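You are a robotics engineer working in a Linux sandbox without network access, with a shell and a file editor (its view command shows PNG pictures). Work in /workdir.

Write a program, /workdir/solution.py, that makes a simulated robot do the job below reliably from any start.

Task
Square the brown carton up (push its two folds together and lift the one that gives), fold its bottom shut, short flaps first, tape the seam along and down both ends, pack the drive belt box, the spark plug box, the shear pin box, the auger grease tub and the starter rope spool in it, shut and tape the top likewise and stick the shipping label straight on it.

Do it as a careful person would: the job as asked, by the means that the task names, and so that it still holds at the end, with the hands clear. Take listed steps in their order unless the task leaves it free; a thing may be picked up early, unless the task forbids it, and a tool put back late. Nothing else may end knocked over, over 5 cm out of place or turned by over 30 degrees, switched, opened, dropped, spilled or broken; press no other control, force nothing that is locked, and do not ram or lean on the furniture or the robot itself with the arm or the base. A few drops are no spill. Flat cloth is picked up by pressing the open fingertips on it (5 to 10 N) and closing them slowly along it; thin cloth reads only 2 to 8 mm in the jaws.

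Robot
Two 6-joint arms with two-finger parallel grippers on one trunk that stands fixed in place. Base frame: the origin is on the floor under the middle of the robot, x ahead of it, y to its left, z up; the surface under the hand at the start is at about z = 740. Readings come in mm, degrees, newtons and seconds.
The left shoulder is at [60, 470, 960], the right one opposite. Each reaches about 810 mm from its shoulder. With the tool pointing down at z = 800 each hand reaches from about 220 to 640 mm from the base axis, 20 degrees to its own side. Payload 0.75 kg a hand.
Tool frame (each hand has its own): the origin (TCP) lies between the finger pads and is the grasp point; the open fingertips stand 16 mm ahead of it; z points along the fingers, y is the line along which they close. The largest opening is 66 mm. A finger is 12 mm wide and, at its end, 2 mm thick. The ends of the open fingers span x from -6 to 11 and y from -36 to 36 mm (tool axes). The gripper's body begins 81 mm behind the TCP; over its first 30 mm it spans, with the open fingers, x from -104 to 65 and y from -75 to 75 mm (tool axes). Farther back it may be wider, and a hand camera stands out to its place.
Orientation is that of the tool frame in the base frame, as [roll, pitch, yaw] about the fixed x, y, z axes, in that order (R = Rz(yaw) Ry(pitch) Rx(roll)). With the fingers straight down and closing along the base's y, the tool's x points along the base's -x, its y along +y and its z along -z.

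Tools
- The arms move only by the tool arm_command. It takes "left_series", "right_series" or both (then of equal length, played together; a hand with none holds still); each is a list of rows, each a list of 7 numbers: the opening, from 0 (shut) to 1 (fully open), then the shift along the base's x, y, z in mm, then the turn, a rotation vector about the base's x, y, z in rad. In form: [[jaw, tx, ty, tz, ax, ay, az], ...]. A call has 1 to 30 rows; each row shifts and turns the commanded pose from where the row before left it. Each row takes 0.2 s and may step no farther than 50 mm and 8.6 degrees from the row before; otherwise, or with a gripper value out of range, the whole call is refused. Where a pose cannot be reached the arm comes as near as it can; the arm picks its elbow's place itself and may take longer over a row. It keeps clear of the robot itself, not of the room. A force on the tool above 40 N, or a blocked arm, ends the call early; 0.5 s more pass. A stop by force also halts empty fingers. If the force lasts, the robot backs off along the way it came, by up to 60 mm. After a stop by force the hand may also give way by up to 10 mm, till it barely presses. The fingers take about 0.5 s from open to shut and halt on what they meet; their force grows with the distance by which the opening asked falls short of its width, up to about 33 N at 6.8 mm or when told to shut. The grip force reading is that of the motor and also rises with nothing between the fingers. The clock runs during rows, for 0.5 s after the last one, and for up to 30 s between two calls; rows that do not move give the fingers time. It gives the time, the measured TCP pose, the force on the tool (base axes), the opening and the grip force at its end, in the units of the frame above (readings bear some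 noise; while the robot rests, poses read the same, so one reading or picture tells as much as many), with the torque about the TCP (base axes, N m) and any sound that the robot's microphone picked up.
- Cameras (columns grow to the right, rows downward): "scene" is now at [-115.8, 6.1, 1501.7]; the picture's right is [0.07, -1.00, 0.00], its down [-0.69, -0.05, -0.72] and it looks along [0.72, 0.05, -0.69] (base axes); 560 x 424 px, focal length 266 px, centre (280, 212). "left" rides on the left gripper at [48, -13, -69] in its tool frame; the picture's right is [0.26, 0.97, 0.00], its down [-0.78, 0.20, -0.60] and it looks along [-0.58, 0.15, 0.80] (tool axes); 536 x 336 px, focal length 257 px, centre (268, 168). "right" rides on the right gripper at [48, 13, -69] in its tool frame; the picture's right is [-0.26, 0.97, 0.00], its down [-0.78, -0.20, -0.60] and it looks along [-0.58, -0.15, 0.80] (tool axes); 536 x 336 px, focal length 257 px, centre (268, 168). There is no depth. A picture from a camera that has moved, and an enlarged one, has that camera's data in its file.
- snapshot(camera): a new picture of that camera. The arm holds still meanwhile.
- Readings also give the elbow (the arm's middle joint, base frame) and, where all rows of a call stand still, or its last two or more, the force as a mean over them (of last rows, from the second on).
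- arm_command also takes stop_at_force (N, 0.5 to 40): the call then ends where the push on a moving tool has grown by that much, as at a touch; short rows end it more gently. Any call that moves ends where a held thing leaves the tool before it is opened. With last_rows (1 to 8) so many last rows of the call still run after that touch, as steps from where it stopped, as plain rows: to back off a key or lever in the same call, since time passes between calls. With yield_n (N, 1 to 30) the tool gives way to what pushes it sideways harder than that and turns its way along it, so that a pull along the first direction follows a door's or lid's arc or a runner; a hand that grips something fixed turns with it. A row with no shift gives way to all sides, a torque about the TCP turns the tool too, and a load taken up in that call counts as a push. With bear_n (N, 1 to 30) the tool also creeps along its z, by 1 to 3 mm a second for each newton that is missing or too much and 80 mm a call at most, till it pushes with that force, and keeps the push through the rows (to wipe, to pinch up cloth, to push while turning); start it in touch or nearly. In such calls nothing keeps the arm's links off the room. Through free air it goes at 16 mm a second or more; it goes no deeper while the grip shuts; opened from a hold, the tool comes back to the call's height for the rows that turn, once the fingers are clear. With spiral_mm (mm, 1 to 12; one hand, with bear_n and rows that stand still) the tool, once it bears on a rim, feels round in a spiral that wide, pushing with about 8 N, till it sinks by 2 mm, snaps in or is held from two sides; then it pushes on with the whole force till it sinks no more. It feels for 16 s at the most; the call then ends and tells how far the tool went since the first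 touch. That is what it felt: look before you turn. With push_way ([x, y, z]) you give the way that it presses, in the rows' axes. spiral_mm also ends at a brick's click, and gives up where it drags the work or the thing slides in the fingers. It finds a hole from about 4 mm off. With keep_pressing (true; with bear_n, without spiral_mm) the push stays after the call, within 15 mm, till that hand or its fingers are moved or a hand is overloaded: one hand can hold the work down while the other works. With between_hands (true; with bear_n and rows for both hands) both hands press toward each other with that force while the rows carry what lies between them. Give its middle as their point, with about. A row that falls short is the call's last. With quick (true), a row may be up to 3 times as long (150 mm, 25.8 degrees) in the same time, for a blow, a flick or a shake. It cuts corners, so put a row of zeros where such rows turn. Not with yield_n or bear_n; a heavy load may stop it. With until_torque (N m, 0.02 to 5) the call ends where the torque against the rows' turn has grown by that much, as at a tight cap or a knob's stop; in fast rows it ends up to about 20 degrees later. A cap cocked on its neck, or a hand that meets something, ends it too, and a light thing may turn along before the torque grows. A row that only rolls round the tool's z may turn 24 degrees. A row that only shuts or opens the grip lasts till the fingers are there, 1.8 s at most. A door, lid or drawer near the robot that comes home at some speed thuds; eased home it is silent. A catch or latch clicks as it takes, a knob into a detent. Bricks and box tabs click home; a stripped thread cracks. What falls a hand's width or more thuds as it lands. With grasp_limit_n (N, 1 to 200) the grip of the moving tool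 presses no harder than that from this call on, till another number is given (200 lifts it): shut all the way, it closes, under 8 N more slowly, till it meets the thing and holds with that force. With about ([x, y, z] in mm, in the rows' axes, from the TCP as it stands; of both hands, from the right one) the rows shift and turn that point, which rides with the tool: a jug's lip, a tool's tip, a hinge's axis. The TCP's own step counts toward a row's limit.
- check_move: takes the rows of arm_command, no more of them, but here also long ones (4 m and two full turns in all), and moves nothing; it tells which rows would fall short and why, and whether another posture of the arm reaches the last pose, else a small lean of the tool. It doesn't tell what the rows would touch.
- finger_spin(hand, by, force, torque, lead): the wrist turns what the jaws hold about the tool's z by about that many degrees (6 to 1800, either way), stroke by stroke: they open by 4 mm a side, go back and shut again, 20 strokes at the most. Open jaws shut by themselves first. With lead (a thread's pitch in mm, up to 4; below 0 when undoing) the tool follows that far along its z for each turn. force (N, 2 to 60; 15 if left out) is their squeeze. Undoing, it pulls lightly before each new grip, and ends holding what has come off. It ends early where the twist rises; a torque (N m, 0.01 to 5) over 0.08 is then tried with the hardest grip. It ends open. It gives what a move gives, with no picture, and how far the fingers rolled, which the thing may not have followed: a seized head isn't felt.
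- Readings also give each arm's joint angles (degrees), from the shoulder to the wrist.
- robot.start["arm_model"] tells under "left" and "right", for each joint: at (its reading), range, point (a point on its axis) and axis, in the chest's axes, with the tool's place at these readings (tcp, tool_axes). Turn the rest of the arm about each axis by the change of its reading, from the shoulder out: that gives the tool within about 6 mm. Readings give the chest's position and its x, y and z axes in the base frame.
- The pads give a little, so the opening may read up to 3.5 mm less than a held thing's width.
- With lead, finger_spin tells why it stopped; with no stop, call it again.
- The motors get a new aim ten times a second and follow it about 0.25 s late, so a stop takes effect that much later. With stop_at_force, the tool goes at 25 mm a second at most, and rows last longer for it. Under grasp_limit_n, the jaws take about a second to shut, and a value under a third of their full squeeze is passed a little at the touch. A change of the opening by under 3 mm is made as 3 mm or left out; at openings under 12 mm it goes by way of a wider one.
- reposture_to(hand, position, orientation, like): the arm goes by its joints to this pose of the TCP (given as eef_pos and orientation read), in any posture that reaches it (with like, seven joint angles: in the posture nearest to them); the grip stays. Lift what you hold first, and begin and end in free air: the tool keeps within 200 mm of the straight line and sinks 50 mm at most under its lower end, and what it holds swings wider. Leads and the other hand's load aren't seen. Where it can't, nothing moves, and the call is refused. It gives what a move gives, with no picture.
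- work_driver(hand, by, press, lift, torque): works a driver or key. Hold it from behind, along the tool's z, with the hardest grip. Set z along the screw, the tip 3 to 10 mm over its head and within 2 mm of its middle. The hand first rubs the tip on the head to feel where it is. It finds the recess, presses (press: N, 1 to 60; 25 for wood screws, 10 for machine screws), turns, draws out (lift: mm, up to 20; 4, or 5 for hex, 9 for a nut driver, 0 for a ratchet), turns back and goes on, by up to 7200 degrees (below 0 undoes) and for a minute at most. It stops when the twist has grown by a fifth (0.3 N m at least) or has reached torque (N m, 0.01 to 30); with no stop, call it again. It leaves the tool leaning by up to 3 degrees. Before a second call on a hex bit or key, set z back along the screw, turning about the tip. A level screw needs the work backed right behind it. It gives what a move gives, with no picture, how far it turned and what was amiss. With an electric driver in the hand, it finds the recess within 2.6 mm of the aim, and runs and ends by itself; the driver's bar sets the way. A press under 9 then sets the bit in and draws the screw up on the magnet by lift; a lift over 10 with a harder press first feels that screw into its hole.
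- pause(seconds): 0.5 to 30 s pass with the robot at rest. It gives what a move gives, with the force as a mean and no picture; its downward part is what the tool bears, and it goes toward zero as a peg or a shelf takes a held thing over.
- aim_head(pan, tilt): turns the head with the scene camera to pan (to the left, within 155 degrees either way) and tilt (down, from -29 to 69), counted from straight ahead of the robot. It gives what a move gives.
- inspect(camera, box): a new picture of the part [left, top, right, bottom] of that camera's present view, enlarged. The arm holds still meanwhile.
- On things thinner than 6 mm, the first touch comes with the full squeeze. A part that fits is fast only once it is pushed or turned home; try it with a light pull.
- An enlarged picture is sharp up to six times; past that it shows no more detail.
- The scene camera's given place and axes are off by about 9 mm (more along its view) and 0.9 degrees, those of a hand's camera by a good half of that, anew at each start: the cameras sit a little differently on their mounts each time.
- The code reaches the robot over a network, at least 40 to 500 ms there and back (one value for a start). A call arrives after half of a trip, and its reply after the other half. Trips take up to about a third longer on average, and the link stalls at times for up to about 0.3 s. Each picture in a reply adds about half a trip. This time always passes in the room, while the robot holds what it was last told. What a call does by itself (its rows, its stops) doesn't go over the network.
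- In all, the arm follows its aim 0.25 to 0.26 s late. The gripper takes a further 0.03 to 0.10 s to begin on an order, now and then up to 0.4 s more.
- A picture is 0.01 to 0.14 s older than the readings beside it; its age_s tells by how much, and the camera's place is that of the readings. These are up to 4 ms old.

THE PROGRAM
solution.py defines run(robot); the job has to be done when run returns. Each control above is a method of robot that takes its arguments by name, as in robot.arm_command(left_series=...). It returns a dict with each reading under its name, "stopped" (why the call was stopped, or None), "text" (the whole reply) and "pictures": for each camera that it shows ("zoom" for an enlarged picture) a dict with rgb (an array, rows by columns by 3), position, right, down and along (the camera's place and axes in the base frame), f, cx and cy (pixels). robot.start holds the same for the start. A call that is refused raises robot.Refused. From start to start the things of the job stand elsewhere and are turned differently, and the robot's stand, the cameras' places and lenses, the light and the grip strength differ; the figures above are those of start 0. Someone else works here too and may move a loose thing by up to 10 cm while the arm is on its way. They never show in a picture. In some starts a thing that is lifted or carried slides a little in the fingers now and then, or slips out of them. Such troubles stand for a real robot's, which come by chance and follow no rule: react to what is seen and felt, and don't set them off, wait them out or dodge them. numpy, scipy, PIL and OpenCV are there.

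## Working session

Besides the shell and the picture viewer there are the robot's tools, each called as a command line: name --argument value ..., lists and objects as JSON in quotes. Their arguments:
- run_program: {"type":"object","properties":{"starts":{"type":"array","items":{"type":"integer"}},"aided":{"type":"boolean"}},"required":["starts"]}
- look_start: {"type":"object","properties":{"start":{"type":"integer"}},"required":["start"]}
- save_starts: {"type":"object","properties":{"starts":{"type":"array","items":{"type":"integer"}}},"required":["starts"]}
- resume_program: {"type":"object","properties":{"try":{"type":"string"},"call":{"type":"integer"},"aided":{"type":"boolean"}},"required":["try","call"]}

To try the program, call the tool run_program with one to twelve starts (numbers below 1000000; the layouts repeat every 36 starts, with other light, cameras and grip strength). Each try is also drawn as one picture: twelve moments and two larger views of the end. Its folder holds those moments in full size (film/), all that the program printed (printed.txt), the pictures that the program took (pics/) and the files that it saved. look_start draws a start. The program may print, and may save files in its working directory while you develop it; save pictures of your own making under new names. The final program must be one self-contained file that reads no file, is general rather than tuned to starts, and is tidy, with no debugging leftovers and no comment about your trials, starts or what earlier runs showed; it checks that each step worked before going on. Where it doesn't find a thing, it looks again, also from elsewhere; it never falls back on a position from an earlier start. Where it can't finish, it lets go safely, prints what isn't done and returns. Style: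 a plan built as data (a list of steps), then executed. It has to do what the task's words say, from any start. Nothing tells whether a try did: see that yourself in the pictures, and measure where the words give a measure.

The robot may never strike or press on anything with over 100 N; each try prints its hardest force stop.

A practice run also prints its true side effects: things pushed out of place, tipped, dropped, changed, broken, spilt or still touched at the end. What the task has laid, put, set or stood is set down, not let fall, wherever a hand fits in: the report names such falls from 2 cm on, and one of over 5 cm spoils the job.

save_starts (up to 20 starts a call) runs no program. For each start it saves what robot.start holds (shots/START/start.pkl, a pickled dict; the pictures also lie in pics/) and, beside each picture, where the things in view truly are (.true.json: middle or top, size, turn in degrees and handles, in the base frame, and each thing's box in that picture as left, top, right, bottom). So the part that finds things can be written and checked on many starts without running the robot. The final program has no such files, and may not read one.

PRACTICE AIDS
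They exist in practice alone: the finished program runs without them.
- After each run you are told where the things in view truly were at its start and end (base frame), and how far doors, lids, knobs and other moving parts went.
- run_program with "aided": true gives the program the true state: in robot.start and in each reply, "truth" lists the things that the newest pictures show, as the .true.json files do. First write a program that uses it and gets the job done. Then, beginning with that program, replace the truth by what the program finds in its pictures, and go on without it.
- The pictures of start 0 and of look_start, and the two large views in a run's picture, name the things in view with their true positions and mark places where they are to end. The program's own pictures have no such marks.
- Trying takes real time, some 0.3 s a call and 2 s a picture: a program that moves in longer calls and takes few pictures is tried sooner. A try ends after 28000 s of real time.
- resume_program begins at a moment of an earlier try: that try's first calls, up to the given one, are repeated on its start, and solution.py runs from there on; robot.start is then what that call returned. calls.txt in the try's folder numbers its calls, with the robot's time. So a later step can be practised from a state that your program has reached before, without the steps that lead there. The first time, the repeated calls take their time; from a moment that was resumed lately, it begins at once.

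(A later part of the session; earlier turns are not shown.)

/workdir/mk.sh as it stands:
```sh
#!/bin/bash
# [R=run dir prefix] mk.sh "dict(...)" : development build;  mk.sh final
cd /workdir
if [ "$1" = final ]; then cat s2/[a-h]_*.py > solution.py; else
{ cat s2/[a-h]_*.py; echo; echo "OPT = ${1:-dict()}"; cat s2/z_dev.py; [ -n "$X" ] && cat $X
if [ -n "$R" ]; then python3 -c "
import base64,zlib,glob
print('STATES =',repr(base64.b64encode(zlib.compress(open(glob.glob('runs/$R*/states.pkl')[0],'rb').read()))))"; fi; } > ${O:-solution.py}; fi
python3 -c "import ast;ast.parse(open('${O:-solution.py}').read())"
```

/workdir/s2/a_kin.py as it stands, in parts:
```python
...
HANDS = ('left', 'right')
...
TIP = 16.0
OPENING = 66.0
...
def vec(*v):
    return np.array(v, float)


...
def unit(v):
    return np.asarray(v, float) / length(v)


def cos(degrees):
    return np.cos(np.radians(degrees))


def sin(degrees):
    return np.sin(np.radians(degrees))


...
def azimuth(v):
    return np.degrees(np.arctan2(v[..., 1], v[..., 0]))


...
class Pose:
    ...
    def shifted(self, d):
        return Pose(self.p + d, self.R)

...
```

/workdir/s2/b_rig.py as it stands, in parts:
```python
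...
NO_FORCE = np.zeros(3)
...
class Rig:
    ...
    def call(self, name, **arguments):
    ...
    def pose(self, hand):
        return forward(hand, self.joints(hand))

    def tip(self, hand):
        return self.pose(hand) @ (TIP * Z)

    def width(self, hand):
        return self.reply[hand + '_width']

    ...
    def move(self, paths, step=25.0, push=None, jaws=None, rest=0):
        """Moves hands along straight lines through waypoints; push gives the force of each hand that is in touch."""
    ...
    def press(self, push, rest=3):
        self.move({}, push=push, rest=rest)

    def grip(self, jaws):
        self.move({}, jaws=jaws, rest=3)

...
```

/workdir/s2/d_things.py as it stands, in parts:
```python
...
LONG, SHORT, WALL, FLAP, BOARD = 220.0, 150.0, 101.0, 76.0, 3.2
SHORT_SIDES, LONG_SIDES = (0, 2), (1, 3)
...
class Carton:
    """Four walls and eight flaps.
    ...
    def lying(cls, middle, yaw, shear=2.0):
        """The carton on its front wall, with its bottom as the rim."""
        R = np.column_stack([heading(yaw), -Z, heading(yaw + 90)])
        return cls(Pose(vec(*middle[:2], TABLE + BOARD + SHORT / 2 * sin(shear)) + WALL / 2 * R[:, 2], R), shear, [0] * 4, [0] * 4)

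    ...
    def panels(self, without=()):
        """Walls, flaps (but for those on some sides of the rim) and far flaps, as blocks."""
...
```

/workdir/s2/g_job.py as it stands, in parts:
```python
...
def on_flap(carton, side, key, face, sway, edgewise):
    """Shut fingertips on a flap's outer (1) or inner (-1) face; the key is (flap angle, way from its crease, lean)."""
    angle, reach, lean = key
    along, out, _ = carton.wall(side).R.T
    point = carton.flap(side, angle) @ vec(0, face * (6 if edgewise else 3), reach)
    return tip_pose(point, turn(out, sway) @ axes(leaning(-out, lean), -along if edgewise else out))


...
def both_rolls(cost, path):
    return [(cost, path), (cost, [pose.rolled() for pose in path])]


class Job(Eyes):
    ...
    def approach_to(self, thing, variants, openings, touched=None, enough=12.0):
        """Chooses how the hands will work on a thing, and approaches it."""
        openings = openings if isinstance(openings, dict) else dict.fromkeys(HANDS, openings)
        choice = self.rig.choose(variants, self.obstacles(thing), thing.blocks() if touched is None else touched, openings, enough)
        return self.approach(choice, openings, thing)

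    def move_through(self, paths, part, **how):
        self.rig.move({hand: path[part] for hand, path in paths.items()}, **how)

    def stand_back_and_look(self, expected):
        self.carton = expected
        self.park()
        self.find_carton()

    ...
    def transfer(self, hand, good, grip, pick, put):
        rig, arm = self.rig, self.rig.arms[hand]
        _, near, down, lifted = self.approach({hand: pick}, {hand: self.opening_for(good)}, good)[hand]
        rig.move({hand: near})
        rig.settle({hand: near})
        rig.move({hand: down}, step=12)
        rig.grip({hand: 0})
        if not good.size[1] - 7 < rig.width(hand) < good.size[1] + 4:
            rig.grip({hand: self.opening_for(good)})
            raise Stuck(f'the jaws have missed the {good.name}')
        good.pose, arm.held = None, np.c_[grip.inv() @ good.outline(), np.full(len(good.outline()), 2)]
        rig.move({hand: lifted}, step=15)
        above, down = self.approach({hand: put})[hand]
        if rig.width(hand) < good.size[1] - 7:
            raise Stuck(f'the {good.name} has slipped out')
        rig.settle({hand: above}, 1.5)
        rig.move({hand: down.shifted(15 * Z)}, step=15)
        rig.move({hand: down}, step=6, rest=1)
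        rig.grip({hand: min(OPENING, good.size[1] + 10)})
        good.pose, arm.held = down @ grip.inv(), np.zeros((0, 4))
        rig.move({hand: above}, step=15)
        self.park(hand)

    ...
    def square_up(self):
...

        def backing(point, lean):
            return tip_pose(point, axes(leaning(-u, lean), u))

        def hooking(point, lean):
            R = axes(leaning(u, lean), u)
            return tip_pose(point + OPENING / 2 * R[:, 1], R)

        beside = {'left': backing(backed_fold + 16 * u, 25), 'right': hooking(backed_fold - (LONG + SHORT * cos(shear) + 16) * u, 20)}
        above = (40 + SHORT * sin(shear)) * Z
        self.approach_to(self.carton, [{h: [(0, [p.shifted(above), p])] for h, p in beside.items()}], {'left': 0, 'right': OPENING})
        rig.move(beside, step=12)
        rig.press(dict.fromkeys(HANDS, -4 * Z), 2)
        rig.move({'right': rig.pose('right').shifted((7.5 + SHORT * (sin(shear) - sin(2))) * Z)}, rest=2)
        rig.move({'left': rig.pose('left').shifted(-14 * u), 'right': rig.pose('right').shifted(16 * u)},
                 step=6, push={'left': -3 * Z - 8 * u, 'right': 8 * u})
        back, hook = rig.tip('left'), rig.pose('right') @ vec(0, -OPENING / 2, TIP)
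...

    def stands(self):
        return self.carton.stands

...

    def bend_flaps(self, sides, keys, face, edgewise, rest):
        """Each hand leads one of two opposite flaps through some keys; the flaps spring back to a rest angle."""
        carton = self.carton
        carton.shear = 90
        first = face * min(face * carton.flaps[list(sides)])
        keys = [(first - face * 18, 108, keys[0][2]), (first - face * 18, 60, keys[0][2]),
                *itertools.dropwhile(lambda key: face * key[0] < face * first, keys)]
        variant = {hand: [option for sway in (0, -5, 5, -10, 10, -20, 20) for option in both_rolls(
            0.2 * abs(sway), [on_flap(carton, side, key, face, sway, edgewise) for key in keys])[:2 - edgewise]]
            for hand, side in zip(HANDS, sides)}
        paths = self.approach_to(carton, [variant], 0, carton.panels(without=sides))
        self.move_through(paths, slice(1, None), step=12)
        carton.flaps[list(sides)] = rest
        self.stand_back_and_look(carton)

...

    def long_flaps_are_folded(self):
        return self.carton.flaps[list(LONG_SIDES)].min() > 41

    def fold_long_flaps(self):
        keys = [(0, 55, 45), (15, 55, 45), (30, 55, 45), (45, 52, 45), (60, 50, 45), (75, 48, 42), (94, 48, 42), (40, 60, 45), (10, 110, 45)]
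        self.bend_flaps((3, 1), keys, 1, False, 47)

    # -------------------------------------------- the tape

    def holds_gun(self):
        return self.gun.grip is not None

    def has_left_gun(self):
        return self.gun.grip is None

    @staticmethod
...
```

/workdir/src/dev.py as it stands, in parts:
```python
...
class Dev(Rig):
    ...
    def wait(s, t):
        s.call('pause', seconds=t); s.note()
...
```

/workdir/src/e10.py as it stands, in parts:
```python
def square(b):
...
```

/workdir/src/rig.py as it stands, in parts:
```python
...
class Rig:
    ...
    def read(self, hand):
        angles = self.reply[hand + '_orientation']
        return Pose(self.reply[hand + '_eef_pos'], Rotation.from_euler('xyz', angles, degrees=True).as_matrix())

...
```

```bash
cd /workdir; python3 - <<'E'
s=open('s2/g_job.py').read()
a=s.index("        beside = {'left': backing(backed_fold + 16 * u")
b=s.index("    def stands(self):")
s=s[:a]+'''        free_fold = backed_fold - (LONG + SHORT * cos(shear)) * u + SHORT * (sin(shear) - sin(2)) * Z
        beside = {'left': backing(backed_fold + 11 * u, 25), 'right': hooking(free_fold - 16 * u, 13)}
        above = (40 + SHORT * sin(shear)) * Z
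        self.approach_to(self.carton, [{h: [(0, [p.shifted(above), p])] for h, p in beside.items()}], {'left': 0, 'right': OPENING})
        rig.move(beside, step=12)
        rig.press(dict.fromkeys(HANDS, -4 * Z), 2)
        rig.move({'right': rig.pose('right').shifted(8 * Z)}, rest=2)
        rig.move({'right': rig.pose('right').shifted(22 * u)}, step=6, push={'left': -3 * Z - 8 * u, 'right': 8 * u})
        back, hook = rig.tip('left'), rig.pose('right') @ vec(0, -OPENING / 2, TIP)

        def slide(angle):
            return -np.interp(angle, [50, 86], [0, 100]) * u

        def lifted(angle):
            point = hook + SHORT * (u * (cos(shear) - cos(angle)) + Z * (sin(angle) - sin(shear))) + slide(angle)
            return hooking(point, np.interp(angle, [12, 90], [13, 25]))

        for angle, force in ((6, 14), (11, 24), (22, 10), (35, 7), (50, 5), (68, 5), (86, 5)):
            if angle > shear:
                diagonal = unit(u * (LONG + SHORT * cos(angle)) - Z * SHORT * sin(angle))
                backer = backing(back + slide(angle) + np.interp(angle, [35, 86], [0, 10]) * Z, np.interp(angle, [35, 75], [25, 36]))
                rig.move({'left': backer, 'right': lifted(angle)}, step=8, rest=4 * (force > 20),
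                         push={'left': -force * (diagonal @ u) * u, 'right': force * diagonal})
        rig.press({'right': 4 * u - 14 * Z}, 2)
        rig.move({'left': [rig.pose('left').shifted(70 * u + 30 * Z), rig.pose('left').shifted(130 * u + 170 * Z)]})
        for angle in (95, 105, 120, 135):
            rig.move({'right': lifted(angle)}, step=8, push={'right': 4 * u * (angle < 110) - 14 * Z})
        rig.wait(1)
        rig.move({'right': [lifted(angle) for angle in (120, 105, 90, 78)]}, step=12, push={'right': NO_FORCE})
        rig.move({'right': rig.pose('right').shifted(-20 * u + 50 * Z)})
        self.stand_back_and_look(Carton.lying(backed_fold + slide(86) - (LONG + SHORT * cos(85)) / 2 * u, azimuth(u), 85))

'''+s[b:]
s=s.replace("if not good.size[1] - 7 < rig.width(hand) < good.size[1] + 4:","if not good.size[1] - 7 < rig.width(hand) < good.size[1] + 9:")
a=s.index("    def bend_flaps(")
b=s.index("    # -------------------------------------------- the tape")
s=s[:a]+'''    def reach_for_flaps(self, sides, keys, face, edgewise):
        """Brings each hand to one of two opposite flaps, and gives their paths through the keys that lie ahead of them."""
        carton = self.carton
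        carton.shear = 90
        first = face * min(face * carton.flaps[list(sides)])
        keys = [(first - face * 18, 108, keys[0][2]), (first - face * 18, 60, keys[0][2]),
                *itertools.dropwhile(lambda key: face * key[0] < face * first, keys)]
        variant = {hand: [option for sway in (0, -5, 5, -10, 10, -20, 20) for option in both_rolls(
            0.2 * abs(sway), [on_flap(carton, side, key, face, sway, edgewise) for key in keys])[:2 - edgewise]]
            for hand, side in zip(HANDS, sides)}
        return self.approach_to(carton, [variant], 0, carton.panels(without=sides)), [face * key[0] for key in keys]

    def bend_flaps(self, sides, keys, face, edgewise, hold, rest):
        """Leads two flaps through some keys and holds them at the farthest for some seconds, so that their creases set."""
        paths, angles = self.reach_for_flaps(sides, keys, face, edgewise)
        farthest = np.argmax(angles) + 1
        self.move_through(paths, slice(1, farthest), step=12)
        self.rig.wait(hold)
        self.move_through(paths, slice(farthest, None), step=15)
        self.carton.flaps[list(sides)] = rest
        self.stand_back_and_look(self.carton)

    def long_flaps_are_spread(self):
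        return self.carton.flaps[list(LONG_SIDES)].max() < -9

    def spread_long_flaps(self):
        """Makes room between them for the gripper."""
        keys = [(-10, 55, 25), (-25, 52, 25), (-45, 50, 25), (-20, 60, 25), (-10, 110, 25)]
        self.bend_flaps((3, 1), keys, -1, True, 3, -17)

    def short_flaps_are_in(self):
        return self.carton.flaps[list(SHORT_SIDES)].min() > 33

    def fold_short_flaps_in(self):
        """Between the long flaps, still standing, they wedge the walls square."""
        keys = [(0, 60, 15), (30, 58, 15), (60, 58, 15), (90, 52, 15), (100, 47, 15), (60, 55, 22), (15, 105, 22)]
        self.bend_flaps(SHORT_SIDES, keys, 1, False, 1, 50)

    def short_flaps_stay_down(self):
        return self.carton.flaps[list(SHORT_SIDES)].min() > 80

    def crease_short_flaps(self):
        """Bends them well past level, so that they stay down and the long flaps can pass over their edges."""
        keys = [(0, 60, 15), (35, 58, 15), (70, 55, 15), (100, 55, 15), (120, 55, 8), (135, 55, 3), (149, 55, 0),
                (130, 50, 5), (90, 45, 15), (20, 100, 15)]
        self.bend_flaps(SHORT_SIDES, keys, 1, True, 9, 87)

    def long_flaps_are_folded(self):
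        return self.carton.flaps[list(LONG_SIDES)].min() > 41

    def fold_long_flaps(self):
        keys = [(0, 55, 45), (15, 55, 45), (30, 55, 45), (45, 52, 45), (60, 50, 45), (75, 48, 42), (94, 48, 42), (40, 60, 45), (10, 110, 45)]
        self.bend_flaps((3, 1), keys, 1, False, 5, 53)

'''+s[b:]
open('s2/g_job.py','w').write(s)
s=open('s2/b_rig.py').read()
s=s.replace('''    def grip(self, jaws):''','''    def wait(self, seconds):
        self.call('pause', seconds=seconds)

    def grip(self, jaws):''')
open('s2/b_rig.py','w').write(s)
E
grep -n "def " mock2.py mock.py | head -40; grep -n "pause" mock2.py mock.py
```

```text
mock2.py:10:def cal(s):
mock2.py:14:def full_layout(k):
mock2.py:31:    def __init__(s,k):
mock2.py:35:    def reply(s,**k):
mock2.py:48:    def arm_command(s,**k):
mock2.py:56:    def reposture_to(s,hand,position,orientation,like):
mock2.py:58:    def pause(s,seconds): s.t+=seconds; return s.reply()
mock2.py:59:    def snapshot(s,camera): return s.reply(pictures={camera:s.pics[camera]})
mock2.py:60:    def inspect(s,camera,box): return s.reply(pictures={'zoom':s.pics[camera]})
mock2.py:61:    def aim_head(s,**k): return s.reply()
mock2.py:62:def why(rig,hand,options,blocks,touched=(),opening=66):
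mock2.py:77:def noted(s,*a,**k):
mock.py:8:def box(x,y,z,d=10):
mock.py:11:def cyl(r,z0,z1): return np.array([[r*np.cos(a),r*np.sin(a),z] for a in np.arange(0,6.28,.4) for z in np.arange(z0,z1,12)])
mock.py:13:def cloud(h,q,w):
mock.py:20:    def __init__(s,k):
mock.py:24:    def reply(s,**k):
mock.py:30:    def check(s,hs):
mock.py:35:        def low(k,v): st[k]=min(st.get(k,1e9),v)
mock.py:40:    def arm_command(s,**k):
mock.py:49:    def reposture_to(s,hand,position,orientation,like):
mock.py:51:    def pause(s,seconds): s.t+=seconds; return s.reply()
mock.py:52:    def snapshot(s,camera): return s.reply(pictures={camera:s.start['pictures'][camera]})
mock.py:53:    def inspect(s,camera,box): return s.reply(pictures={'zoom':s.start['pictures'][camera]})
mock.py:54:    def aim_head(s,**k): return s.reply()
mock2.py:58:    def pause(s,seconds): s.t+=seconds; return s.reply()
mock.py:51:    def pause(s,seconds): s.t+=seconds; return s.reply()
```

```bash
cd /workdir; export OMP_NUM_THREADS=1; ./mk.sh; timeout 500 python3 mock2.py 22 12 2>&1 | tail -5
```

```text
ALL DONE
   sim 1029 real 16
-- 12
ALL DONE
   sim 1020 real 17
```

run_program --starts '[22,12,5,30]' --aided true

```text
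start 22: the program ran to its end; ended at 1069 s after 551 calls; force stops 0; side effects: none; picture: runs/082_start22/film.png
truly, at the start (base frame, mm): drive belt box middle [562.0, 139.0, 753.0], turned -174.0 degrees; brown carton inside top [325.0, 70.0, 818.0], turned -90.0 degrees; spark plug box middle [374.0, 417.0, 752.0], turned 113.0 degrees; shear pin box middle [587.0, 270.0, 754.0], turned -155.0 degrees; auger grease tub middle [540.0, 34.0, 758.0], turned -16.0 degrees; starter rope spool middle [289.0, 379.0, 755.0], turned -103.0 degrees; shipping label middle [515.0, -275.0, 815.0], turned -90.0 degrees; brown carton back bottom flap middle [281.0, -80.0, 751.0], turned to 0.0 degrees (shut 90.0, open 0.0); brown carton back wall middle [370.0, -80.0, 751.0], turned to 178.0 degrees (shut 90.0, open 0.0); brown carton front bottom flap middle [281.0, 70.0, 742.0], turned to 0.0 degrees (shut 90.0, open 0.0); brown carton left bottom flap middle [285.0, 105.0, 748.0], turned to 0.0 degrees (shut 90.0, open 0.0); brown carton back top flap middle [459.0, -80.0, 751.0], turned to 0.0 degrees (shut 90.0, open 0.0); brown carton left wall middle [370.0, 105.0, 748.0], turned to 2.0 degrees (shut 90.0, open 0.0); brown carton front top flap middle [459.0, 70.0, 742.0], turned to 0.0 degrees (shut 90.0, open 0.0); brown carton left top flap middle [455.0, 105.0, 748.0], turned to 0.0 degrees (shut 90.0, open 0.0); label feeder middle [541.0, -275.0, 777.0], turned -90.0 degrees
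truly, at the end (base frame, mm): brown carton middle [369.0, -63.0, 792.0], turned 157.0 degrees; starter rope spool middle [312.0, 12.0, 762.0], turned -105.0 degrees; shipping label middle [395.0, 6.0, 845.0], turned -25.0 degrees; red tape gun middle [375.0, -405.0, 769.0], turned 21.0 degrees; label feeder middle [541.0, -275.0, 777.0], turned -90.0 degrees
truly, parts that move: brown carton back bottom flap turns from 90 (shut) to 0 (open) degrees: 0 at the start, -39.5 to 90.3 on the way, 90 at the end; brown carton back wall turns from 90 (shut) to 0 (open) degrees: 178 at the start, 45 to 178 on the way, 92.5 at the end; brown carton front bottom flap turns from 90 (shut) to 0 (open) degrees: 0 at the start, -42.1 to 90.3 on the way, 90 at the end; brown carton left bottom flap turns from 90 (shut) to 0 (open) degrees: 0 at the start, 0 to 146.1 on the way, 89.7 at the end; brown carton back top flap turns from 90 (shut) to 0 (open) degrees: 0 at the start, -40.7 to 90.3 on the way, 90.3 at the end; brown carton left wall turns from 90 (shut) to 0 (open) degrees: 2 at the start, 2 to 135 on the way, 87.5 at the end; brown carton front top flap turns from 90 (shut) to 0 (open) degrees: 0 at the start, -39 to 90.4 on the way, 90.2 at the end; brown carton left top flap turns from 90 (shut) to 0 (open) degrees: 0 at the start, 0 to 144.1 on the way, 90 at the end
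ALL DONE

start 12: the program ran to its end; ended at 678 s after 380 calls; force stops 0; side effects: spares plug was dropped, not set down; spark plug box was let fall 28 cm into its place; picture: runs/082_start12/film.png
truly, at the start (base frame, mm): drive belt box middle [614.0, 325.0, 753.0], turned 156.0 degrees; brown carton inside top [532.0, -55.0, 818.0], turned 173.0 degrees; spark plug box middle [325.0, 185.0, 752.0], turned 154.0 degrees; shear pin box middle [417.0, 109.0, 754.0], turned -95.0 degrees; auger grease tub middle [420.0, 404.0, 758.0], turned 136.0 degrees; starter rope spool middle [387.0, 259.0, 755.0], turned 101.0 degrees; shipping label middle [565.0, -325.0, 815.0], turned -90.0 degrees; brown carton back wall middle [377.0, -80.0, 751.0], turned to 178.0 degrees (shut 90.0, open 0.0); brown carton back top flap middle [366.0, -168.0, 751.0], turned to 0.0 degrees (shut 90.0, open 0.0); brown carton back bottom flap middle [389.0, 8.0, 751.0], turned to 0.0 degrees (shut 90.0, open 0.0); brown carton front bottom flap middle [538.0, -11.0, 742.0], turned to 0.0 degrees (shut 90.0, open 0.0); brown carton front top flap middle [514.0, -187.0, 742.0], turned to 0.0 degrees (shut 90.0, open 0.0); brown carton left wall middle [561.0, -104.0, 748.0], turned to 2.0 degrees (shut 90.0, open 0.0); brown carton left bottom flap middle [572.0, -20.0, 748.0], turned to 0.0 degrees (shut 90.0, open 0.0); brown carton left top flap middle [550.0, -188.0, 748.0], turned to 0.0 degrees (shut 90.0, open 0.0)
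truly, at the end (base frame, mm): brown carton middle [287.0, -49.0, 793.0], turned 134.0 degrees; drive belt box middle [388.0, 4.0, 760.0], turned -45.0 degrees; brown carton inside top [342.0, 4.0, 748.0], turned 134.0 degrees; spark plug box middle [360.0, 445.0, 752.0], turned 175.0 degrees; shear pin box middle [289.0, 518.0, 754.0], turned 12.0 degrees; auger grease tub middle [420.0, 404.0, 758.0], turned 136.0 degrees; starter rope spool middle [562.0, 542.0, 755.0], turned 147.0 degrees; shipping label middle [565.0, -325.0, 815.0], turned -90.0 degrees; red tape gun middle [428.0, -467.0, 769.0], turned 10.0 degrees; label feeder middle [591.0, -325.0, 777.0], turned -90.0 degrees; brown carton left top flap middle [418.0, -73.0, 878.0], turned to 0.0 degrees (shut 90.0, open 0.0); brown carton front top flap middle [278.0, -57.0, 880.0], turned to -18.7 degrees (shut 90.0, open 0.0); brown carton right top flap middle [261.0, 88.0, 878.0], turned to -1.2 degrees (shut 90.0, open 0.0); brown carton back top flap middle [401.0, 71.0, 879.0], turned to -17.7 degrees (shut 90.0, open 0.0)
truly, parts that move: brown carton back wall turns from 90 (shut) to 0 (open) degrees: 178 at the start, 45 to 178 on the way, 92.6 at the end; brown carton back top flap turns from 90 (shut) to 0 (open) degrees: 0 at the start, -36.9 to 3.9 on the way, -17.7 at the end; brown carton back bottom flap turns from 90 (shut) to 0 (open) degrees: 0 at the start, -40.6 to 90.3 on the way, 89.8 at the end; brown carton front bottom flap turns from 90 (shut) to 0 (open) degrees: 0 at the start, -40.1 to 90.4 on the way, 90 at the end; brown carton front top flap turns from 90 (shut) to 0 (open) degrees: 0 at the start, -38.3 to 1.5 on the way, -18.7 at the end; brown carton left wall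 turns from 90 (shut) to 0 (open) degrees: 2 at the start, 2 to 135 on the way, 87.4 at the end; brown carton left bottom flap turns from 90 (shut) to 0 (open) degrees: 0 at the start, 0 to 147.4 on the way, 89.7 at the end; brown carton left top flap turns from 90 (shut) to 0 (open) degrees: 0 at the start, 0 to 0 on the way, 0 at the end
Trouble as I pack the spark plug box: reposture_to was refused: it found no way there; nothing moved.
Trouble as I pack the spark plug box: it has been moved.
CRASH in pack the spark plug box se.backed(50).shifted(30 * Z)]})
    ~~~~~~~~~~~~~^^^^^^^^^^^^^^^^^^^^^^^^^^^^^^^^^^^^^^^^^^^^^^^^^^^^^^^^^^^^^^^^^^^^^^^^^^^^
  File "solution.py", line 407, in move
    raise Stuck(f'the {h} hand cannot reach {np.round(run.p[-1])}')
<run_path>.Stuck: the left hand cannot reach [ 380.  444. 1196.]

start 5: the program ran to its end; ended at 1188 s after 613 calls; force stops 0; side effects: none; picture: runs/082_start5/film.png
truly, at the start (base frame, mm): brown carton middle [368.0, -36.0, 742.0], turned -94.0 degrees; drive belt box middle [346.0, 362.0, 753.0], turned 57.0 degrees; brown carton inside top [323.0, -33.0, 818.0], turned -94.0 degrees; spark plug box middle [328.0, 210.0, 752.0], turned -131.0 degrees; shear pin box middle [417.0, 136.0, 754.0], turned 81.0 degrees; auger grease tub middle [587.0, 110.0, 758.0], turned -40.0 degrees; starter rope spool middle [230.0, 234.0, 755.0], turned -158.0 degrees; shipping label middle [436.0, -360.0, 815.0], turned -99.0 degrees; brown carton left wall middle [370.0, -1.0, 748.0], turned to 2.0 degrees (shut 90.0, open 0.0); brown carton left bottom flap middle [285.0, 4.0, 748.0], turned to 0.0 degrees (shut 90.0, open 0.0); brown carton left top flap middle [455.0, -6.0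, 748.0], turned to 0.0 degrees (shut 90.0, open 0.0); brown carton back bottom flap middle [270.0, -180.0, 751.0], turned to 0.0 degrees (shut 90.0, open 0.0); brown carton front bottom flap middle [279.0, -31.0, 742.0], turned to 0.0 degrees (shut 90.0, open 0.0); brown carton back wall middle [358.0, -186.0, 751.0], turned to 178.0 degrees (shut 90.0, open 0.0); brown carton front top flap middle [456.0, -42.0, 742.0], turned to 0.0 degrees (shut 90.0, open 0.0); brown carton back top flap middle [447.0, -191.0, 751.0], turned to 0.0 degrees (shut 90.0, open 0.0)
truly, at the end (base frame, mm): brown carton middle [352.0, -134.0, 792.0], turned 151.0 degrees; starter rope spool middle [309.0, -59.0, 762.0], turned -171.0 degrees; shipping label middle [401.0, -38.0, 845.0], turned -119.0 degrees; label feeder middle [461.0, -364.0, 777.0], turned -99.0 degrees; red tape gun middle [469.0, -558.0, 769.0], turned 0.0 degrees; brown carton front top flap middle [371.0, -101.0, 843.0], turned to 90.2 degrees (shut 90.0, open 0.0); brown carton left top flap middle [452.0, -103.0, 839.0], turned to 90.0 degrees (shut 90.0, open 0.0); brown carton left wall middle [486.0, -121.0, 792.0], turned to 88.7 degrees (shut 90.0, open 0.0)
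truly, parts that move: brown carton left wall turns from 90 (shut) to 0 (open) degrees: 2 at the start, 2 to 135 on the way, 88.7 at the end; brown carton left bottom flap turns from 90 (shut) to 0 (open) degrees: 0 at the start, 0 to 146.5 on the way, 89.7 at the end; brown carton left top flap turns from 90 (shut) to 0 (open) degrees: 0 at the start, 0 to 141.7 on the way, 90 at the end; brown carton back bottom flap turns from 90 (shut) to 0 (open) degrees: 0 at the start, -38.3 to 90.3 on the way, 90 at the end; brown carton front bottom flap turns from 90 (shut) to 0 (open) degrees: 0 at the start, -40.1 to 90.3 on the way, 90 at the end; brown carton back wall turns from 90 (shut) to 0 (open) degrees: 178 at the start, 45 to 178 on the way, 91.3 at the end; brown carton front top flap turns from 90 (shut) to 0 (open) degrees: 0 at the start, -34.9 to 90.3 on the way, 90.2 at the end; brown carton back top flap turns from 90 (shut) to 0 (open) degrees: 0 at the start, -38.8 to 90.3 on the way, 90.3 at the end
ALL DONE

start 30: the program ran to its end; ended at 748 s after 384 calls; force stops 0; side effects: spares plug was dropped, not set down; spark plug box was let fall 27 cm into its place; picture: runs/082_start30/film.png
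truly, at the start (base frame, mm): brown carton middle [419.0, -112.0, 742.0], turned -88.0 degrees; drive belt box middle [323.0, 132.0, 753.0], turned 115.0 degrees; brown carton inside top [375.0, -114.0, 818.0], turned -88.0 degrees; spark plug box middle [312.0, 251.0, 752.0], turned 123.0 degrees; shear pin box middle [434.0, 341.0, 754.0], turned -98.0 degrees; auger grease tub middle [424.0, 122.0, 758.0], turned 52.0 degrees; starter rope spool middle [528.0, 214.0, 755.0], turned -25.0 degrees; shipping label middle [615.0, -375.0, 815.0], turned -90.0 degrees; brown carton left bottom flap middle [333.0, -80.0, 748.0], turned to 0.0 degrees (shut 90.0, open 0.0); brown carton front bottom flap middle [330.0, -116.0, 742.0], turned to 0.0 degrees (shut 90.0, open 0.0); brown carton left wall middle [418.0, -77.0, 748.0], turned to 2.0 degrees (shut 90.0, open 0.0); brown carton back bottom flap middle [336.0, -265.0, 751.0], turned to 0.0 degrees (shut 90.0, open 0.0); brown carton left top flap middle [503.0, -74.0, 748.0], turned to 0.0 degrees (shut 90.0, open 0.0); brown carton back wall middle [425.0, -262.0, 751.0], turned to 178.0 degrees (shut 90.0, open 0.0); brown carton front top flap middle [508.0, -109.0, 742.0], turned to 0.0 degrees (shut 90.0, open 0.0); brown carton back top flap middle [514.0, -259.0, 751.0], turned to 0.0 degrees (shut 90.0, open 0.0)
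truly, at the end (base frame, mm): brown carton middle [288.0, -50.0, 793.0], turned 137.0 degrees; drive belt box middle [385.0, 14.0, 760.0], turned -42.0 degrees; brown carton inside top [341.0, 6.0, 748.0], turned 137.0 degrees; spark plug box middle [358.0, 443.0, 752.0], turned 175.0 degrees; shear pin box middle [418.0, 547.0, 754.0], turned 13.0 degrees; auger grease tub middle [554.0, 456.0, 758.0], turned 100.0 degrees; starter rope spool middle [300.0, 547.0, 755.0], turned 17.0 degrees; shipping label middle [615.0, -375.0, 815.0], turned -90.0 degrees; red tape gun middle [475.0, -515.0, 769.0], turned 11.0 degrees; label feeder middle [641.0, -375.0, 777.0], turned -90.0 degrees; brown carton left top flap middle [420.0, -68.0, 877.0], turned to 0.0 degrees (shut 90.0, open 0.0); brown carton front top flap middle [280.0, -58.0, 880.0], turned to -18.2 degrees (shut 90.0, open 0.0); brown carton back top flap middle [398.0, 77.0, 879.0], turned to -20.5 degrees (shut 90.0, open 0.0); brown carton right top flap middle [257.0, 85.0, 877.0], turned to -0.3 degrees (shut 90.0, open 0.0)
truly, parts that move: brown carton left bottom flap turns from 90 (shut) to 0 (open) degrees: 0 at the start, 0 to 142.6 on the way, 89.9 at the end; brown carton front bottom flap turns from 90 (shut) to 0 (open) degrees: 0 at the start, -39.7 to 90.4 on the way, 90.2 at the end; brown carton left wall turns from 90 (shut) to 0 (open) degrees: 2 at the start, 2 to 135 on the way, 87.4 at the end; brown carton back bottom flap turns from 90 (shut) to 0 (open) degrees: 0 at the start, -37.3 to 90.3 on the way, 89.9 at the end; brown carton left top flap turns from 90 (shut) to 0 (open) degrees: 0 at the start, 0 to 0 on the way, 0 at the end; brown carton back wall turns from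 90 (shut) to 0 (open) degrees: 178 at the start, 45 to 178 on the way, 92.6 at the end; brown carton front top flap turns from 90 (shut) to 0 (open) degrees: 0 at the start, -37.1 to 1.4 on the way, -18.2 at the end; brown carton back top flap turns from 90 (shut) to 0 (open) degrees: 0 at the start, -41.2 to 3.2 on the way, -20.5 at the end
Trouble as I pack the spark plug box: reposture_to was refused: it found no way there; nothing moved.
Trouble as I pack the spark plug box: it has been moved.
CRASH in pack the spark plug box se.backed(50).shifted(30 * Z)]})
    ~~~~~~~~~~~~~^^^^^^^^^^^^^^^^^^^^^^^^^^^^^^^^^^^^^^^^^^^^^^^^^^^^^^^^^^^^^^^^^^^^^^^^^^^^
  File "solution.py", line 407, in move
    raise Stuck(f'the {h} hand cannot reach {np.round(run.p[-1])}')
<run_path>.Stuck: the left hand cannot reach [ 377.  441. 1196.]
```

View /workdir/runs/082_start22/film.png

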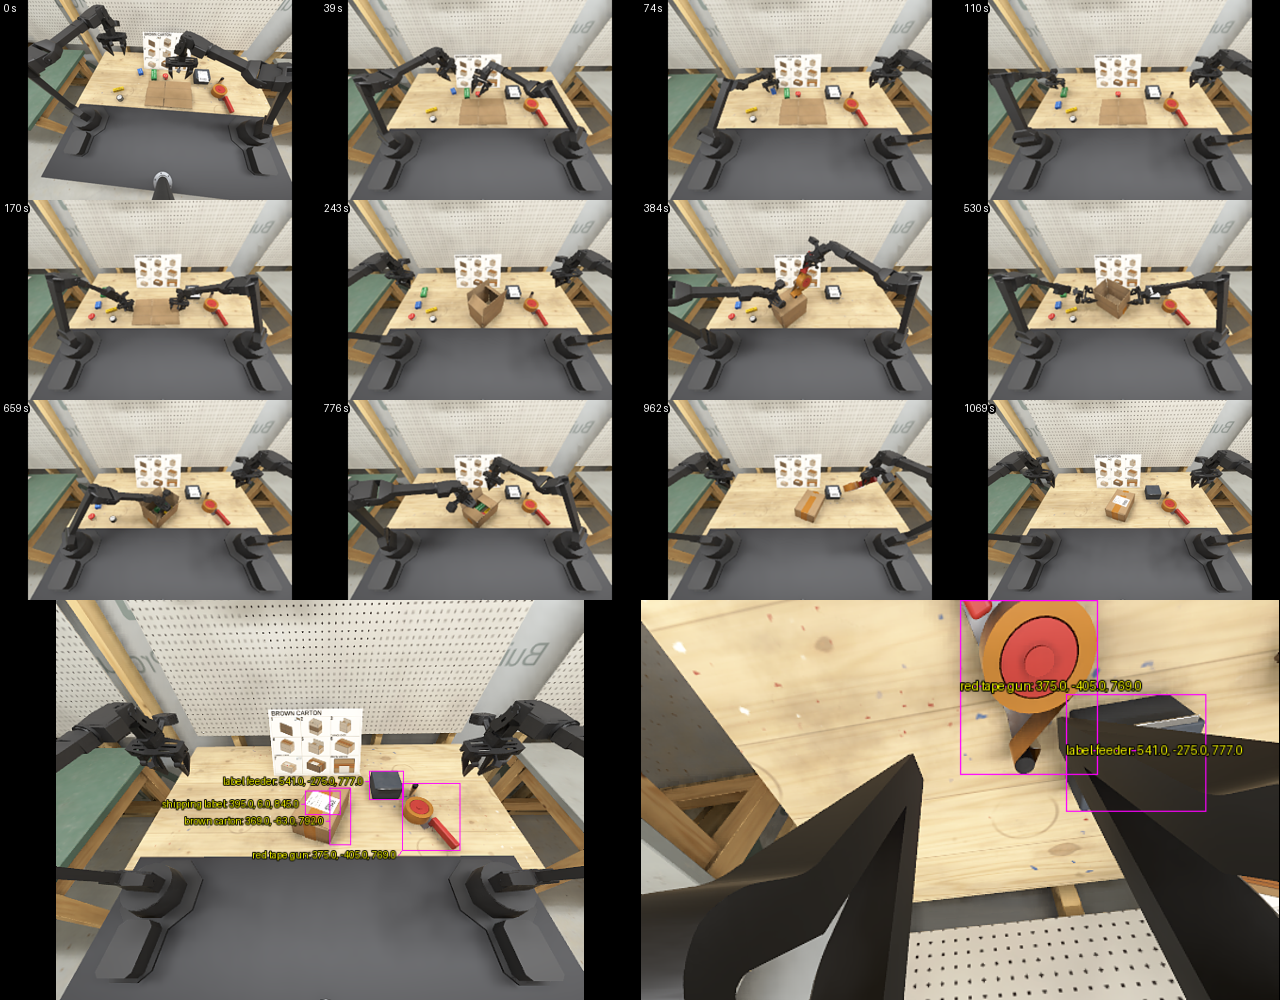

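```bash
cd /workdir; cut -c1-215 runs/082_start22/log.txt | sed -n '/fold the long bottom/,/pack the drive/p' | sed 's/ far .*\]//; s/up1.00 //; s/nan/-/g; s/\. / /g; s/  */ /g'
```

```text
== 9 fold the long bottom flaps #167 t297 real 362
 #168 |l 458 70 998 e 1 -1 -1 F 0 0 1 w0 |r 247 -135 1000 e 0 0 1 F 1 4 1 w0 || 352 -32 917 m134 t88 fl [ 90 -20 88 -21.] 
 #170 |l 371 -14 927 e -1 -2 11 F 2 -3 7 w0 |r 333 -49 922 e 1 4 6 F 2 3 7 w0 || 352 -33 917 m134 t87 fl [90 87 90 83.] 
 #172 |l 397 14 1019 e 2 4 -7 F -9 6 -2 w0 |r 308 -76 1022 e -1 -1 -3 F 0 1 -4 w0 || 352 -32 917 m134 t88 fl [90 51 88 49.] 
 #173 |r 355 -445 1022 e -1 -1 -2 F 4 1 1 w0 |l 355 444 1023 e -1 0 -1 F 4 -1 2 w0 || 352 -32 917 m134 t88 fl [- 51 88 -] 
 carton 352 -32 917 m134 t88 fl [- 51 88 -] expected 352 -32 916 m135 t90 u
== 10 slide the carton into reach to start taping its bottom #174 t320 real 395
 #175 |l 330 124 901 e -1 0 0 F 2 -1 3 w66 |r 373 -188 901 e 0 0 0 F 1 0 3 w66 || 352 -32 917 m134 t88 fl [90 51 88 49.] 
 #177 |l 332 93 852 e 1 0 0 F -3 3 1 w66 |r 374 -157 853 e 0 0 1 F -3 -3 1 w66 || 352 -32 917 m134 t88 fl [90 - 88 -] 
 #178 |l 334 201 850 e 1 4 -2 F 4 5 -2 w66 |r 372 -13 851 e 8 -6 -1 F -4 -13 5 w66 || 354 93 917 m133 t87 fl [90 51 89 -] 
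 #179 |l 335 248 903 e -1 -4 1 F -1 0 -4 w66 |r 352 -56 903 e -8 5 2 F 3 4 -2 w66 || 349 95 917 m132 t87 fl [90 51 89 49.] 
 #180 |r 356 -443 1023 e -1 1 -1 F 5 2 1 w66 |l 356 445 1025 e 0 0 1 F 1 -1 -3 w66 || 349 95 917 m132 t87 fl [90 51 - 49.] 
 carton 349 95 917 m132 t87 fl [90 51 - 49.] expected 348 95 916 m131 t88 up
== 11 take the tape gun #181 t337 real 422
 gun [374.0, -416.0, 769.0] 10.0 0
 #183 |r 323 -442 834 e 0 0 1 F 0 0 2 w50 || 349 95 917 m132 t87 fl [- 51 89 49.] 
 #186 |r 323 -443 754 e 0 0 1 F 1 1 2 w50 || 349 95 917 m132 t87 fl [- 51 89 49.] 
 #187 |r 323 -443 753 e 0 0 -1 F 1 -1 6 w22 
 #188 |r 387 -416 990 e 2 1 1 F 0 0 -7 w22 
 #189 |r 354 -445 1024 e -2 -1 -1 F 4 1 -2 w22 
 grip [-205.2 31 -6.4] droop 51
== 12 tape the bottom from one end #191 t355 real 449
 #192 |l 318 130 995 e -1 2 -7 F 1 -1 2 w66 || 349 95 917 m132 t87 fl [- 51 89 49.] 
 #193 |l 318 125 1004 e -1 -3 3 F 1 -1 -2 w66 
 #194 |l 320 131 1001 e 1 2 0 F 4 -5 0 w66 
 #196 |l 320 125 929 e 1 -3 9 F 0 1 12 w65 || 348 94 917 m132 t87 fl [90 83 90 82.] 
 #197 |l 319 126 923 e -1 1 -6 F 6 -6 25 w65 || 348 95 917 m132 t87 fl [90 90 90 90.] 
 #198 |r 591 -144 1037 e 3 0 0 F -8 -2 -6 w22 
 #199 |r 589 -144 1036 e 1 0 -1 F 11 3 -3 w22 
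 #200 |r 574 -130 962 e -1 0 -1 F 1 0 -3 w22 
 #201 |r 560 -113 966 e -5 5 2 F 13 -3 -5 w22 rip
 #202 |r 558 -109 1005 e -7 10 2 F 3 -3 -8 w23 rip
 #203 |r 556 -106 1038 e 0 2 5 F 3 0 -8 w23 
 #204 |r 527 -74 1077 e 0 2 5 F 2 2 -7 w22 
 #205 |r 511 -59 1067 e -4 3 -10 F 3 2 -3 w22 rip
 #206 |r 466 -10 1090 e -3 3 -7 F -4 -4 -4 w22 rip
 #207 |r 425 37 1102 e -3 4 -6 F -5 -8 -2 w22 rip, rip
 #208 |r 446 14 1141 e 0 0 4 F -6 -7 -9 w22 
 #209 |r 500 -47 1147 e 1 0 0 F -7 -4 -8 w22 snap
 #210 |r 356 -442 1024 e -1 3 0 F 4 0 -3 w22 
 #211 |l 317 130 993 e -1 2 -9 F 0 -1 -3 w66 || 344 99 917 m132 t87 fl [90 90 90 90.] 
 #212 |l 358 444 1025 e 1 0 1 F 0 0 -4 w66 || 344 99 917 m132 t87 fl [90 90 - 90.] 
 carton 344 99 917 m132 t87 fl [90 90 - 90.] expected 349 95 916 m132 t87 up
== 13 slide the carton into reach to finish taping its bottom #214 t399 real 528
 #215 |l 330 255 900 e -1 1 -2 F 1 0 2 w66 
 #217 |l 329 225 852 e 0 0 1 F -3 2 2 w66 
 #218 |l 336 23 849 e -1 -1 -2 F -3 5 2 w66 || 390 -71 917 m151 t87 fl [90 90 - 90.] 
 #219 |l 319 76 902 e 1 0 1 F 3 -5 -3 w66 
 #220 |l 357 443 1025 e 1 -1 1 F 0 0 -4 w66 || 391 -72 917 m151 t87 fl [- 90 90 90.] 
 carton 391 -72 917 m151 t87 fl [- 90 90 90.] expected 392 -62 916 m155 t87 u
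== 14 tape the bottom to the other end #221 t417 real 559
 #222 |l 439 1 993 e -1 2 0 F -5 4 0 w0 || 391 -71 917 m151 t87 fl [90 90 90 90.] 
 #224 |l 443 -40 926 e -1 -2 6 F 0 -1 6 w0 || 391 -71 917 m151 t87 fl [90 90 90 90.] 
 #225 |l 442 -41 925 e -1 0 -1 F 1 -2 30 w0 
 #226 |r 472 -97 1180 e 3 0 1 F -4 -4 -7 w22 
 #227 |r 469 -97 1177 e 0 0 -2 F 8 6 2 w22 
 #228 |r 468 -98 1128 e -1 -1 0 F 7 5 0 w22 
 #229 |r 464 -92 1120 e -1 3 -3 F 6 3 15 w22 rip
 #230 |r 391 -54 1123 e -2 0 -1 F 4 4 6 w22 rip, rip, rip
 #231 |r 314 -7 1120 e 0 3 -1 F 1 -1 3 w22 rip
 #232 |r 235 36 1103 e -1 2 -4 F 1 -6 0 w22 rip, rip
 #233 |r 226 40 1127 e -1 1 0 F 1 -7 -7 w22 
 #234 |r 167 73 1099 e 0 0 0 F 1 -8 -7 w22 
 #235 |r 148 82 1041 e -1 -1 -2 F 0 1 -2 w22 
 #236 |r 178 71 1047 e 16 -5 4 F -6 12 -3 w23 rip
 #237 |r 181 70 1026 e 20 -6 1 F -6 5 -1 w24 rip
 #238 |r 182 70 1008 e 21 -6 1 F -7 4 -1 w24 
 #239 |r 161 78 1029 e 0 1 5 F 1 1 -6 w24 
 #240 |r 194 58 1092 e 0 0 0 F 0 0 -7 w23 
 #241 |r 221 41 1155 e 0 -1 1 F 0 2 -8 w23 snap
 #242 |r 267 18 1195 e 1 1 -3 F -1 -2 -7 w23 
 #243 |r 357 -443 1024 e 0 1 0 F 5 0 -3 w23 
 #244 |l 440 1 988 e 0 1 -6 F 5 -4 -1 w0 || 391 -71 917 m151 t87 fl [90 90 90 90.] 
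 #245 |l 357 443 1026 e 1 -1 2 F 5 0 2 w0 || 391 -72 917 m151 t87 fl [- 90 90 90.] 
 carton 391 -72 917 m151 t87 fl [- 90 90 90.] expected 391 -72 916 m151 t87 u
== 15 put the tape gun back #247 t471 real 637
 #248 |r 401 -413 989 e 3 -1 1 F -5 -1 -5 w23 || 391 -72 917 m151 t87 fl [- 90 90 -] 
 #249 |r 332 -438 818 e -1 0 0 F 1 1 1 w22 
 #250 |r 322 -443 753 e -1 0 0 F 0 0 6 w22 
 #251 |r 321 -443 752 e -1 0 -1 F 2 0 2 w50 
 #252 |r 324 -441 864 e 1 2 1 F 0 -1 -2 w50 
 #253 |r 356 -446 1025 e 0 -2 1 F 1 1 -3 w50 || 391 -72 917 m151 t87 fl [- 90 90 90.] 
 gun [368.0, -407.0, 769.0] 22.0 0
== 16 turn the carton over #254 t492 real 658
 #255 |l 443 267 930 e 1 1 0 F 0 -1 3 w66 || 391 -72 917 m151 t87 fl [- 90 90 90.] 
 #257 |l 306 75 899 e -1 2 -5 F 1 -1 2 w66 || 391 -72 917 m151 t87 fl [- 90 90 90.] 
 #258 |r 632 -437 1107 e 0 4 -3 F -4 0 0 w66 || 391 -72 917 m151 t87 fl [- 90 90 90.] 
 #260 |r 477 -217 899 e 3 -1 -5 F -7 -1 1 w66 || 391 -72 917 m151 t87 fl [- 90 90 90.] 
 #261 |l 308 72 906 e 1 0 1 F 0 1 -4 w66 |r 473 -216 905 e -1 0 0 F 6 2 -2 w66 
 #263 |l 323 41 836 e 0 -1 2 F -2 3 3 w66 |r 458 -185 834 e -1 -1 0 F 1 1 1 w66 || 391 -72 917 m150 t87 fl [90 - 90 -] 
 #264 |l 333 19 833 e 0 0 -1 F -2 4 2 w66 |r 449 -163 835 e 1 -1 0 F 6 1 -2 w66 || 391 -71 917 m151 t87 fl [90 - 90 -] 
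 #265 |l 332 15 834 e -2 -4 0 F -6 11 -5 w66 |r 447 -162 835 e -1 1 1 F 9 -9 3 w66 || 390 -73 918 m152 t87 fl [90 - 90 -] 
 #266 |l 332 15 835 e -2 -2 0 F -9 14 2 w66 |r 447 -162 835 e 0 -1 1 F 6 -12 1 w66 || 390 -74 918 m152 t87 fl [90 - 90 -] 
 #267 |l 332 14 873 e -2 -3 -1 F -4 8 -4 w66 |r 449 -162 874 e 2 -1 -1 F 6 -11 -4 w66 || 391 -75 957 m153 t87 fl [90 - 90 -] 
 #268 |l 376 171 940 e -4 -3 0 F -3 8 -4 w66 |r 413 -35 940 e 3 -1 0 F 8 -5 -2 w66 || 396 67 1023 m130 t87 fl [90 - 90 -] 
 #269 |l 376 171 940 e -4 -3 0 F -4 7 2 w66 |r 412 -33 939 e 1 1 -1 F 3 -6 2 w66 || 394 68 1023 m130 t87 fl [90 - 90 -] 
 #270 |l 377 171 933 e -4 -3 -1 F -6 8 1 w66 |r 410 -33 947 e 1 1 1 F 5 -6 -2 w66 || 379 68 968 m-54 t87 up0.87 fl [90 - 90 -] 
 #271 |l 382 172 928 e -3 -3 -2 F -5 8 0 w66 |r 405 -33 954 e 1 1 3 F 5 -6 -2 w66 || 367 68 957 m-66 t87 up0.50 fl [90 - 90 -] 
 #272 |l 388 173 926 e -3 -2 -2 F -4 8 0 w66 |r 398 -33 957 e 0 2 5 F 5 -6 -1 w66 || 362 68 941 m-87 t87 up-0.01 fl [90 - 90 -] 
 #273 |l 396 174 927 e -1 -1 -3 F -4 8 -1 w66 |r 391 -32 955 e -2 3 5 F 4 -5 -2 w66 || 367 69 925 m-109 t87 up-0.51 fl [90 - 90 -] 
 #274 |l 403 175 933 e 2 0 -1 F 2 8 -5 w66 |r 384 -31 948 e -5 4 2 F -2 -8 3 w66 || 378 71 912 m-122 t93 up0.87 fl [ 0 - -0 0.] 
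 #275 |l 406 175 940 e 3 0 0 F 1 8 -4 w66 |r 382 -31 939 e -5 4 -1 F -1 -9 1 w66 || 395 72 958 m54 t93 fl [-0 0 0 -] 
 #276 |l 410 180 867 e 7 5 1 F 2 15 -4 w66 |r 386 -34 866 e -1 1 0 F -2 -15 -3 w66 || 399 73 884 m53 t93 fl [-0 0 0 -] 
 #277 |l 410 179 829 e 7 4 3 F -1 19 4 w66 |r 385 -35 825 e -2 0 -1 F -6 -20 4 w66 || 398 72 844 m53 t93 fl [-0 0 0 -] 
 #278 |l 402 216 842 e 0 -1 1 F 4 -1 -3 w66 |r 389 -76 842 e 0 1 1 F 3 2 -3 w66 || 393 71 843 m55 t93 fl [-0 0 0 0.] 
 #279 |l 401 247 947 e 1 0 1 F 0 -1 -3 w66 |r 390 -108 947 e 0 -1 1 F 0 0 -3 w66 
 #280 |l 571 360 1031 e 0 0 0 F 1 0 -2 w66 || 393 70 843 m55 t93 fl [-0 0 0 0.] 
 #282 |l 358 446 1032 e 2 2 8 F 1 0 -2 w66 || 393 70 843 m55 t93 fl [- 0 0 0.] 
 #283 |r 554 -216 1027 e 0 0 -1 F 2 0 -2 w66 || 393 70 843 m55 t93 fl [-0 0 0 0.] 
 #285 |r 356 -444 1030 e 0 0 6 F 0 0 -2 w66 || 394 71 843 m55 t93 fl [-0 0 - -] 
 carton 394 71 843 m55 t93 fl [-0 0 - -] expected 395 70 844 m57 t93 up1
== 17 slide the carton into reach to pack it #286 t552 real 717
 #287 |l 455 162 941 e -2 0 -4 F -7 4 -2 w50 || 393 71 843 m55 t93 fl [-0 0 0 0.] 
 #288 |l 459 162 945 e 1 0 0 F -1 1 -3 w50 
 #290 |l 457 162 884 e -1 1 -1 F 1 -1 2 w50 || 393 71 843 m55 t93 fl [-0 0 - 0.] 
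 #291 |l 456 162 882 e -1 0 -2 F 2 -2 6 w2 || 393 71 843 m54 t93 fl [-0 0 - 0.] 
 #292 |l 266 85 887 e 1 -1 2 F -2 5 -2 w2 || 347 10 846 m136 t93 fl [-1 0 - 0.] 
 #293 |l 264 86 883 e 0 0 -2 F 3 -6 -1 w2 || 346 11 844 m136 t93 fl [-0 0 - 0.] 
 #294 |l 265 86 883 e 0 1 0 F 3 -4 0 w31 || 346 12 843 m136 t93 fl [-0 0 - 0.] 
 #295 |l 265 84 947 e 1 -1 2 F -1 -1 -2 w31 || 346 12 843 m136 t93 fl [-0 0 0 0.] 
 #296 |l 356 443 1024 e -1 -1 -1 F 4 0 1 w31 || 346 12 843 m136 t93 fl [-0 0 0 0.] 
 carton 346 12 843 m136 t93 fl [-0 0 0 0.] expected 345 8 844 m136 t93 up1
== 18 spread the long top flaps #297 t570 real 737
 #298 |l 373 38 946 e 1 0 1 F -5 5 -1 w0 |r 320 -13 939 e 0 1 -6 F -3 -5 -1 w0 || 346 12 843 m136 t93 fl [-0 0 0 0.] 
 #299 |r 321 -14 947 e 1 0 2 F -3 -4 0 w0 || 346 12 843 m136 t93 fl [-0 0 0 0.] 
 #301 |l 417 86 888 e -4 -3 4 F -1 -4 6 w0 |r 274 -64 890 e 3 1 6 F 5 6 3 w0 || 346 12 843 m136 t93 fl [ -0 -38 0 -39.] 
 #303 |l 412 79 951 e 3 3 -2 F 0 0 -4 w0 |r 282 -54 947 e -2 -2 -6 F 0 -2 -2 w0 || 345 11 843 m135 t93 fl [ -0 -19 0 -20.] 
 #304 |l 354 447 1021 e -2 3 -3 F 4 1 1 w0 |r 354 -444 1023 e -2 0 -1 F 4 -1 2 w0 || 345 11 843 m135 t93 fl [ -0 -19 0 -20.] 
 carton 345 11 843 m135 t93 fl [ -0 -19 0 -20.] expected 346 12 844 m136 t90 up
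== 19 pack the drive belt box #305 t594 real 757
```

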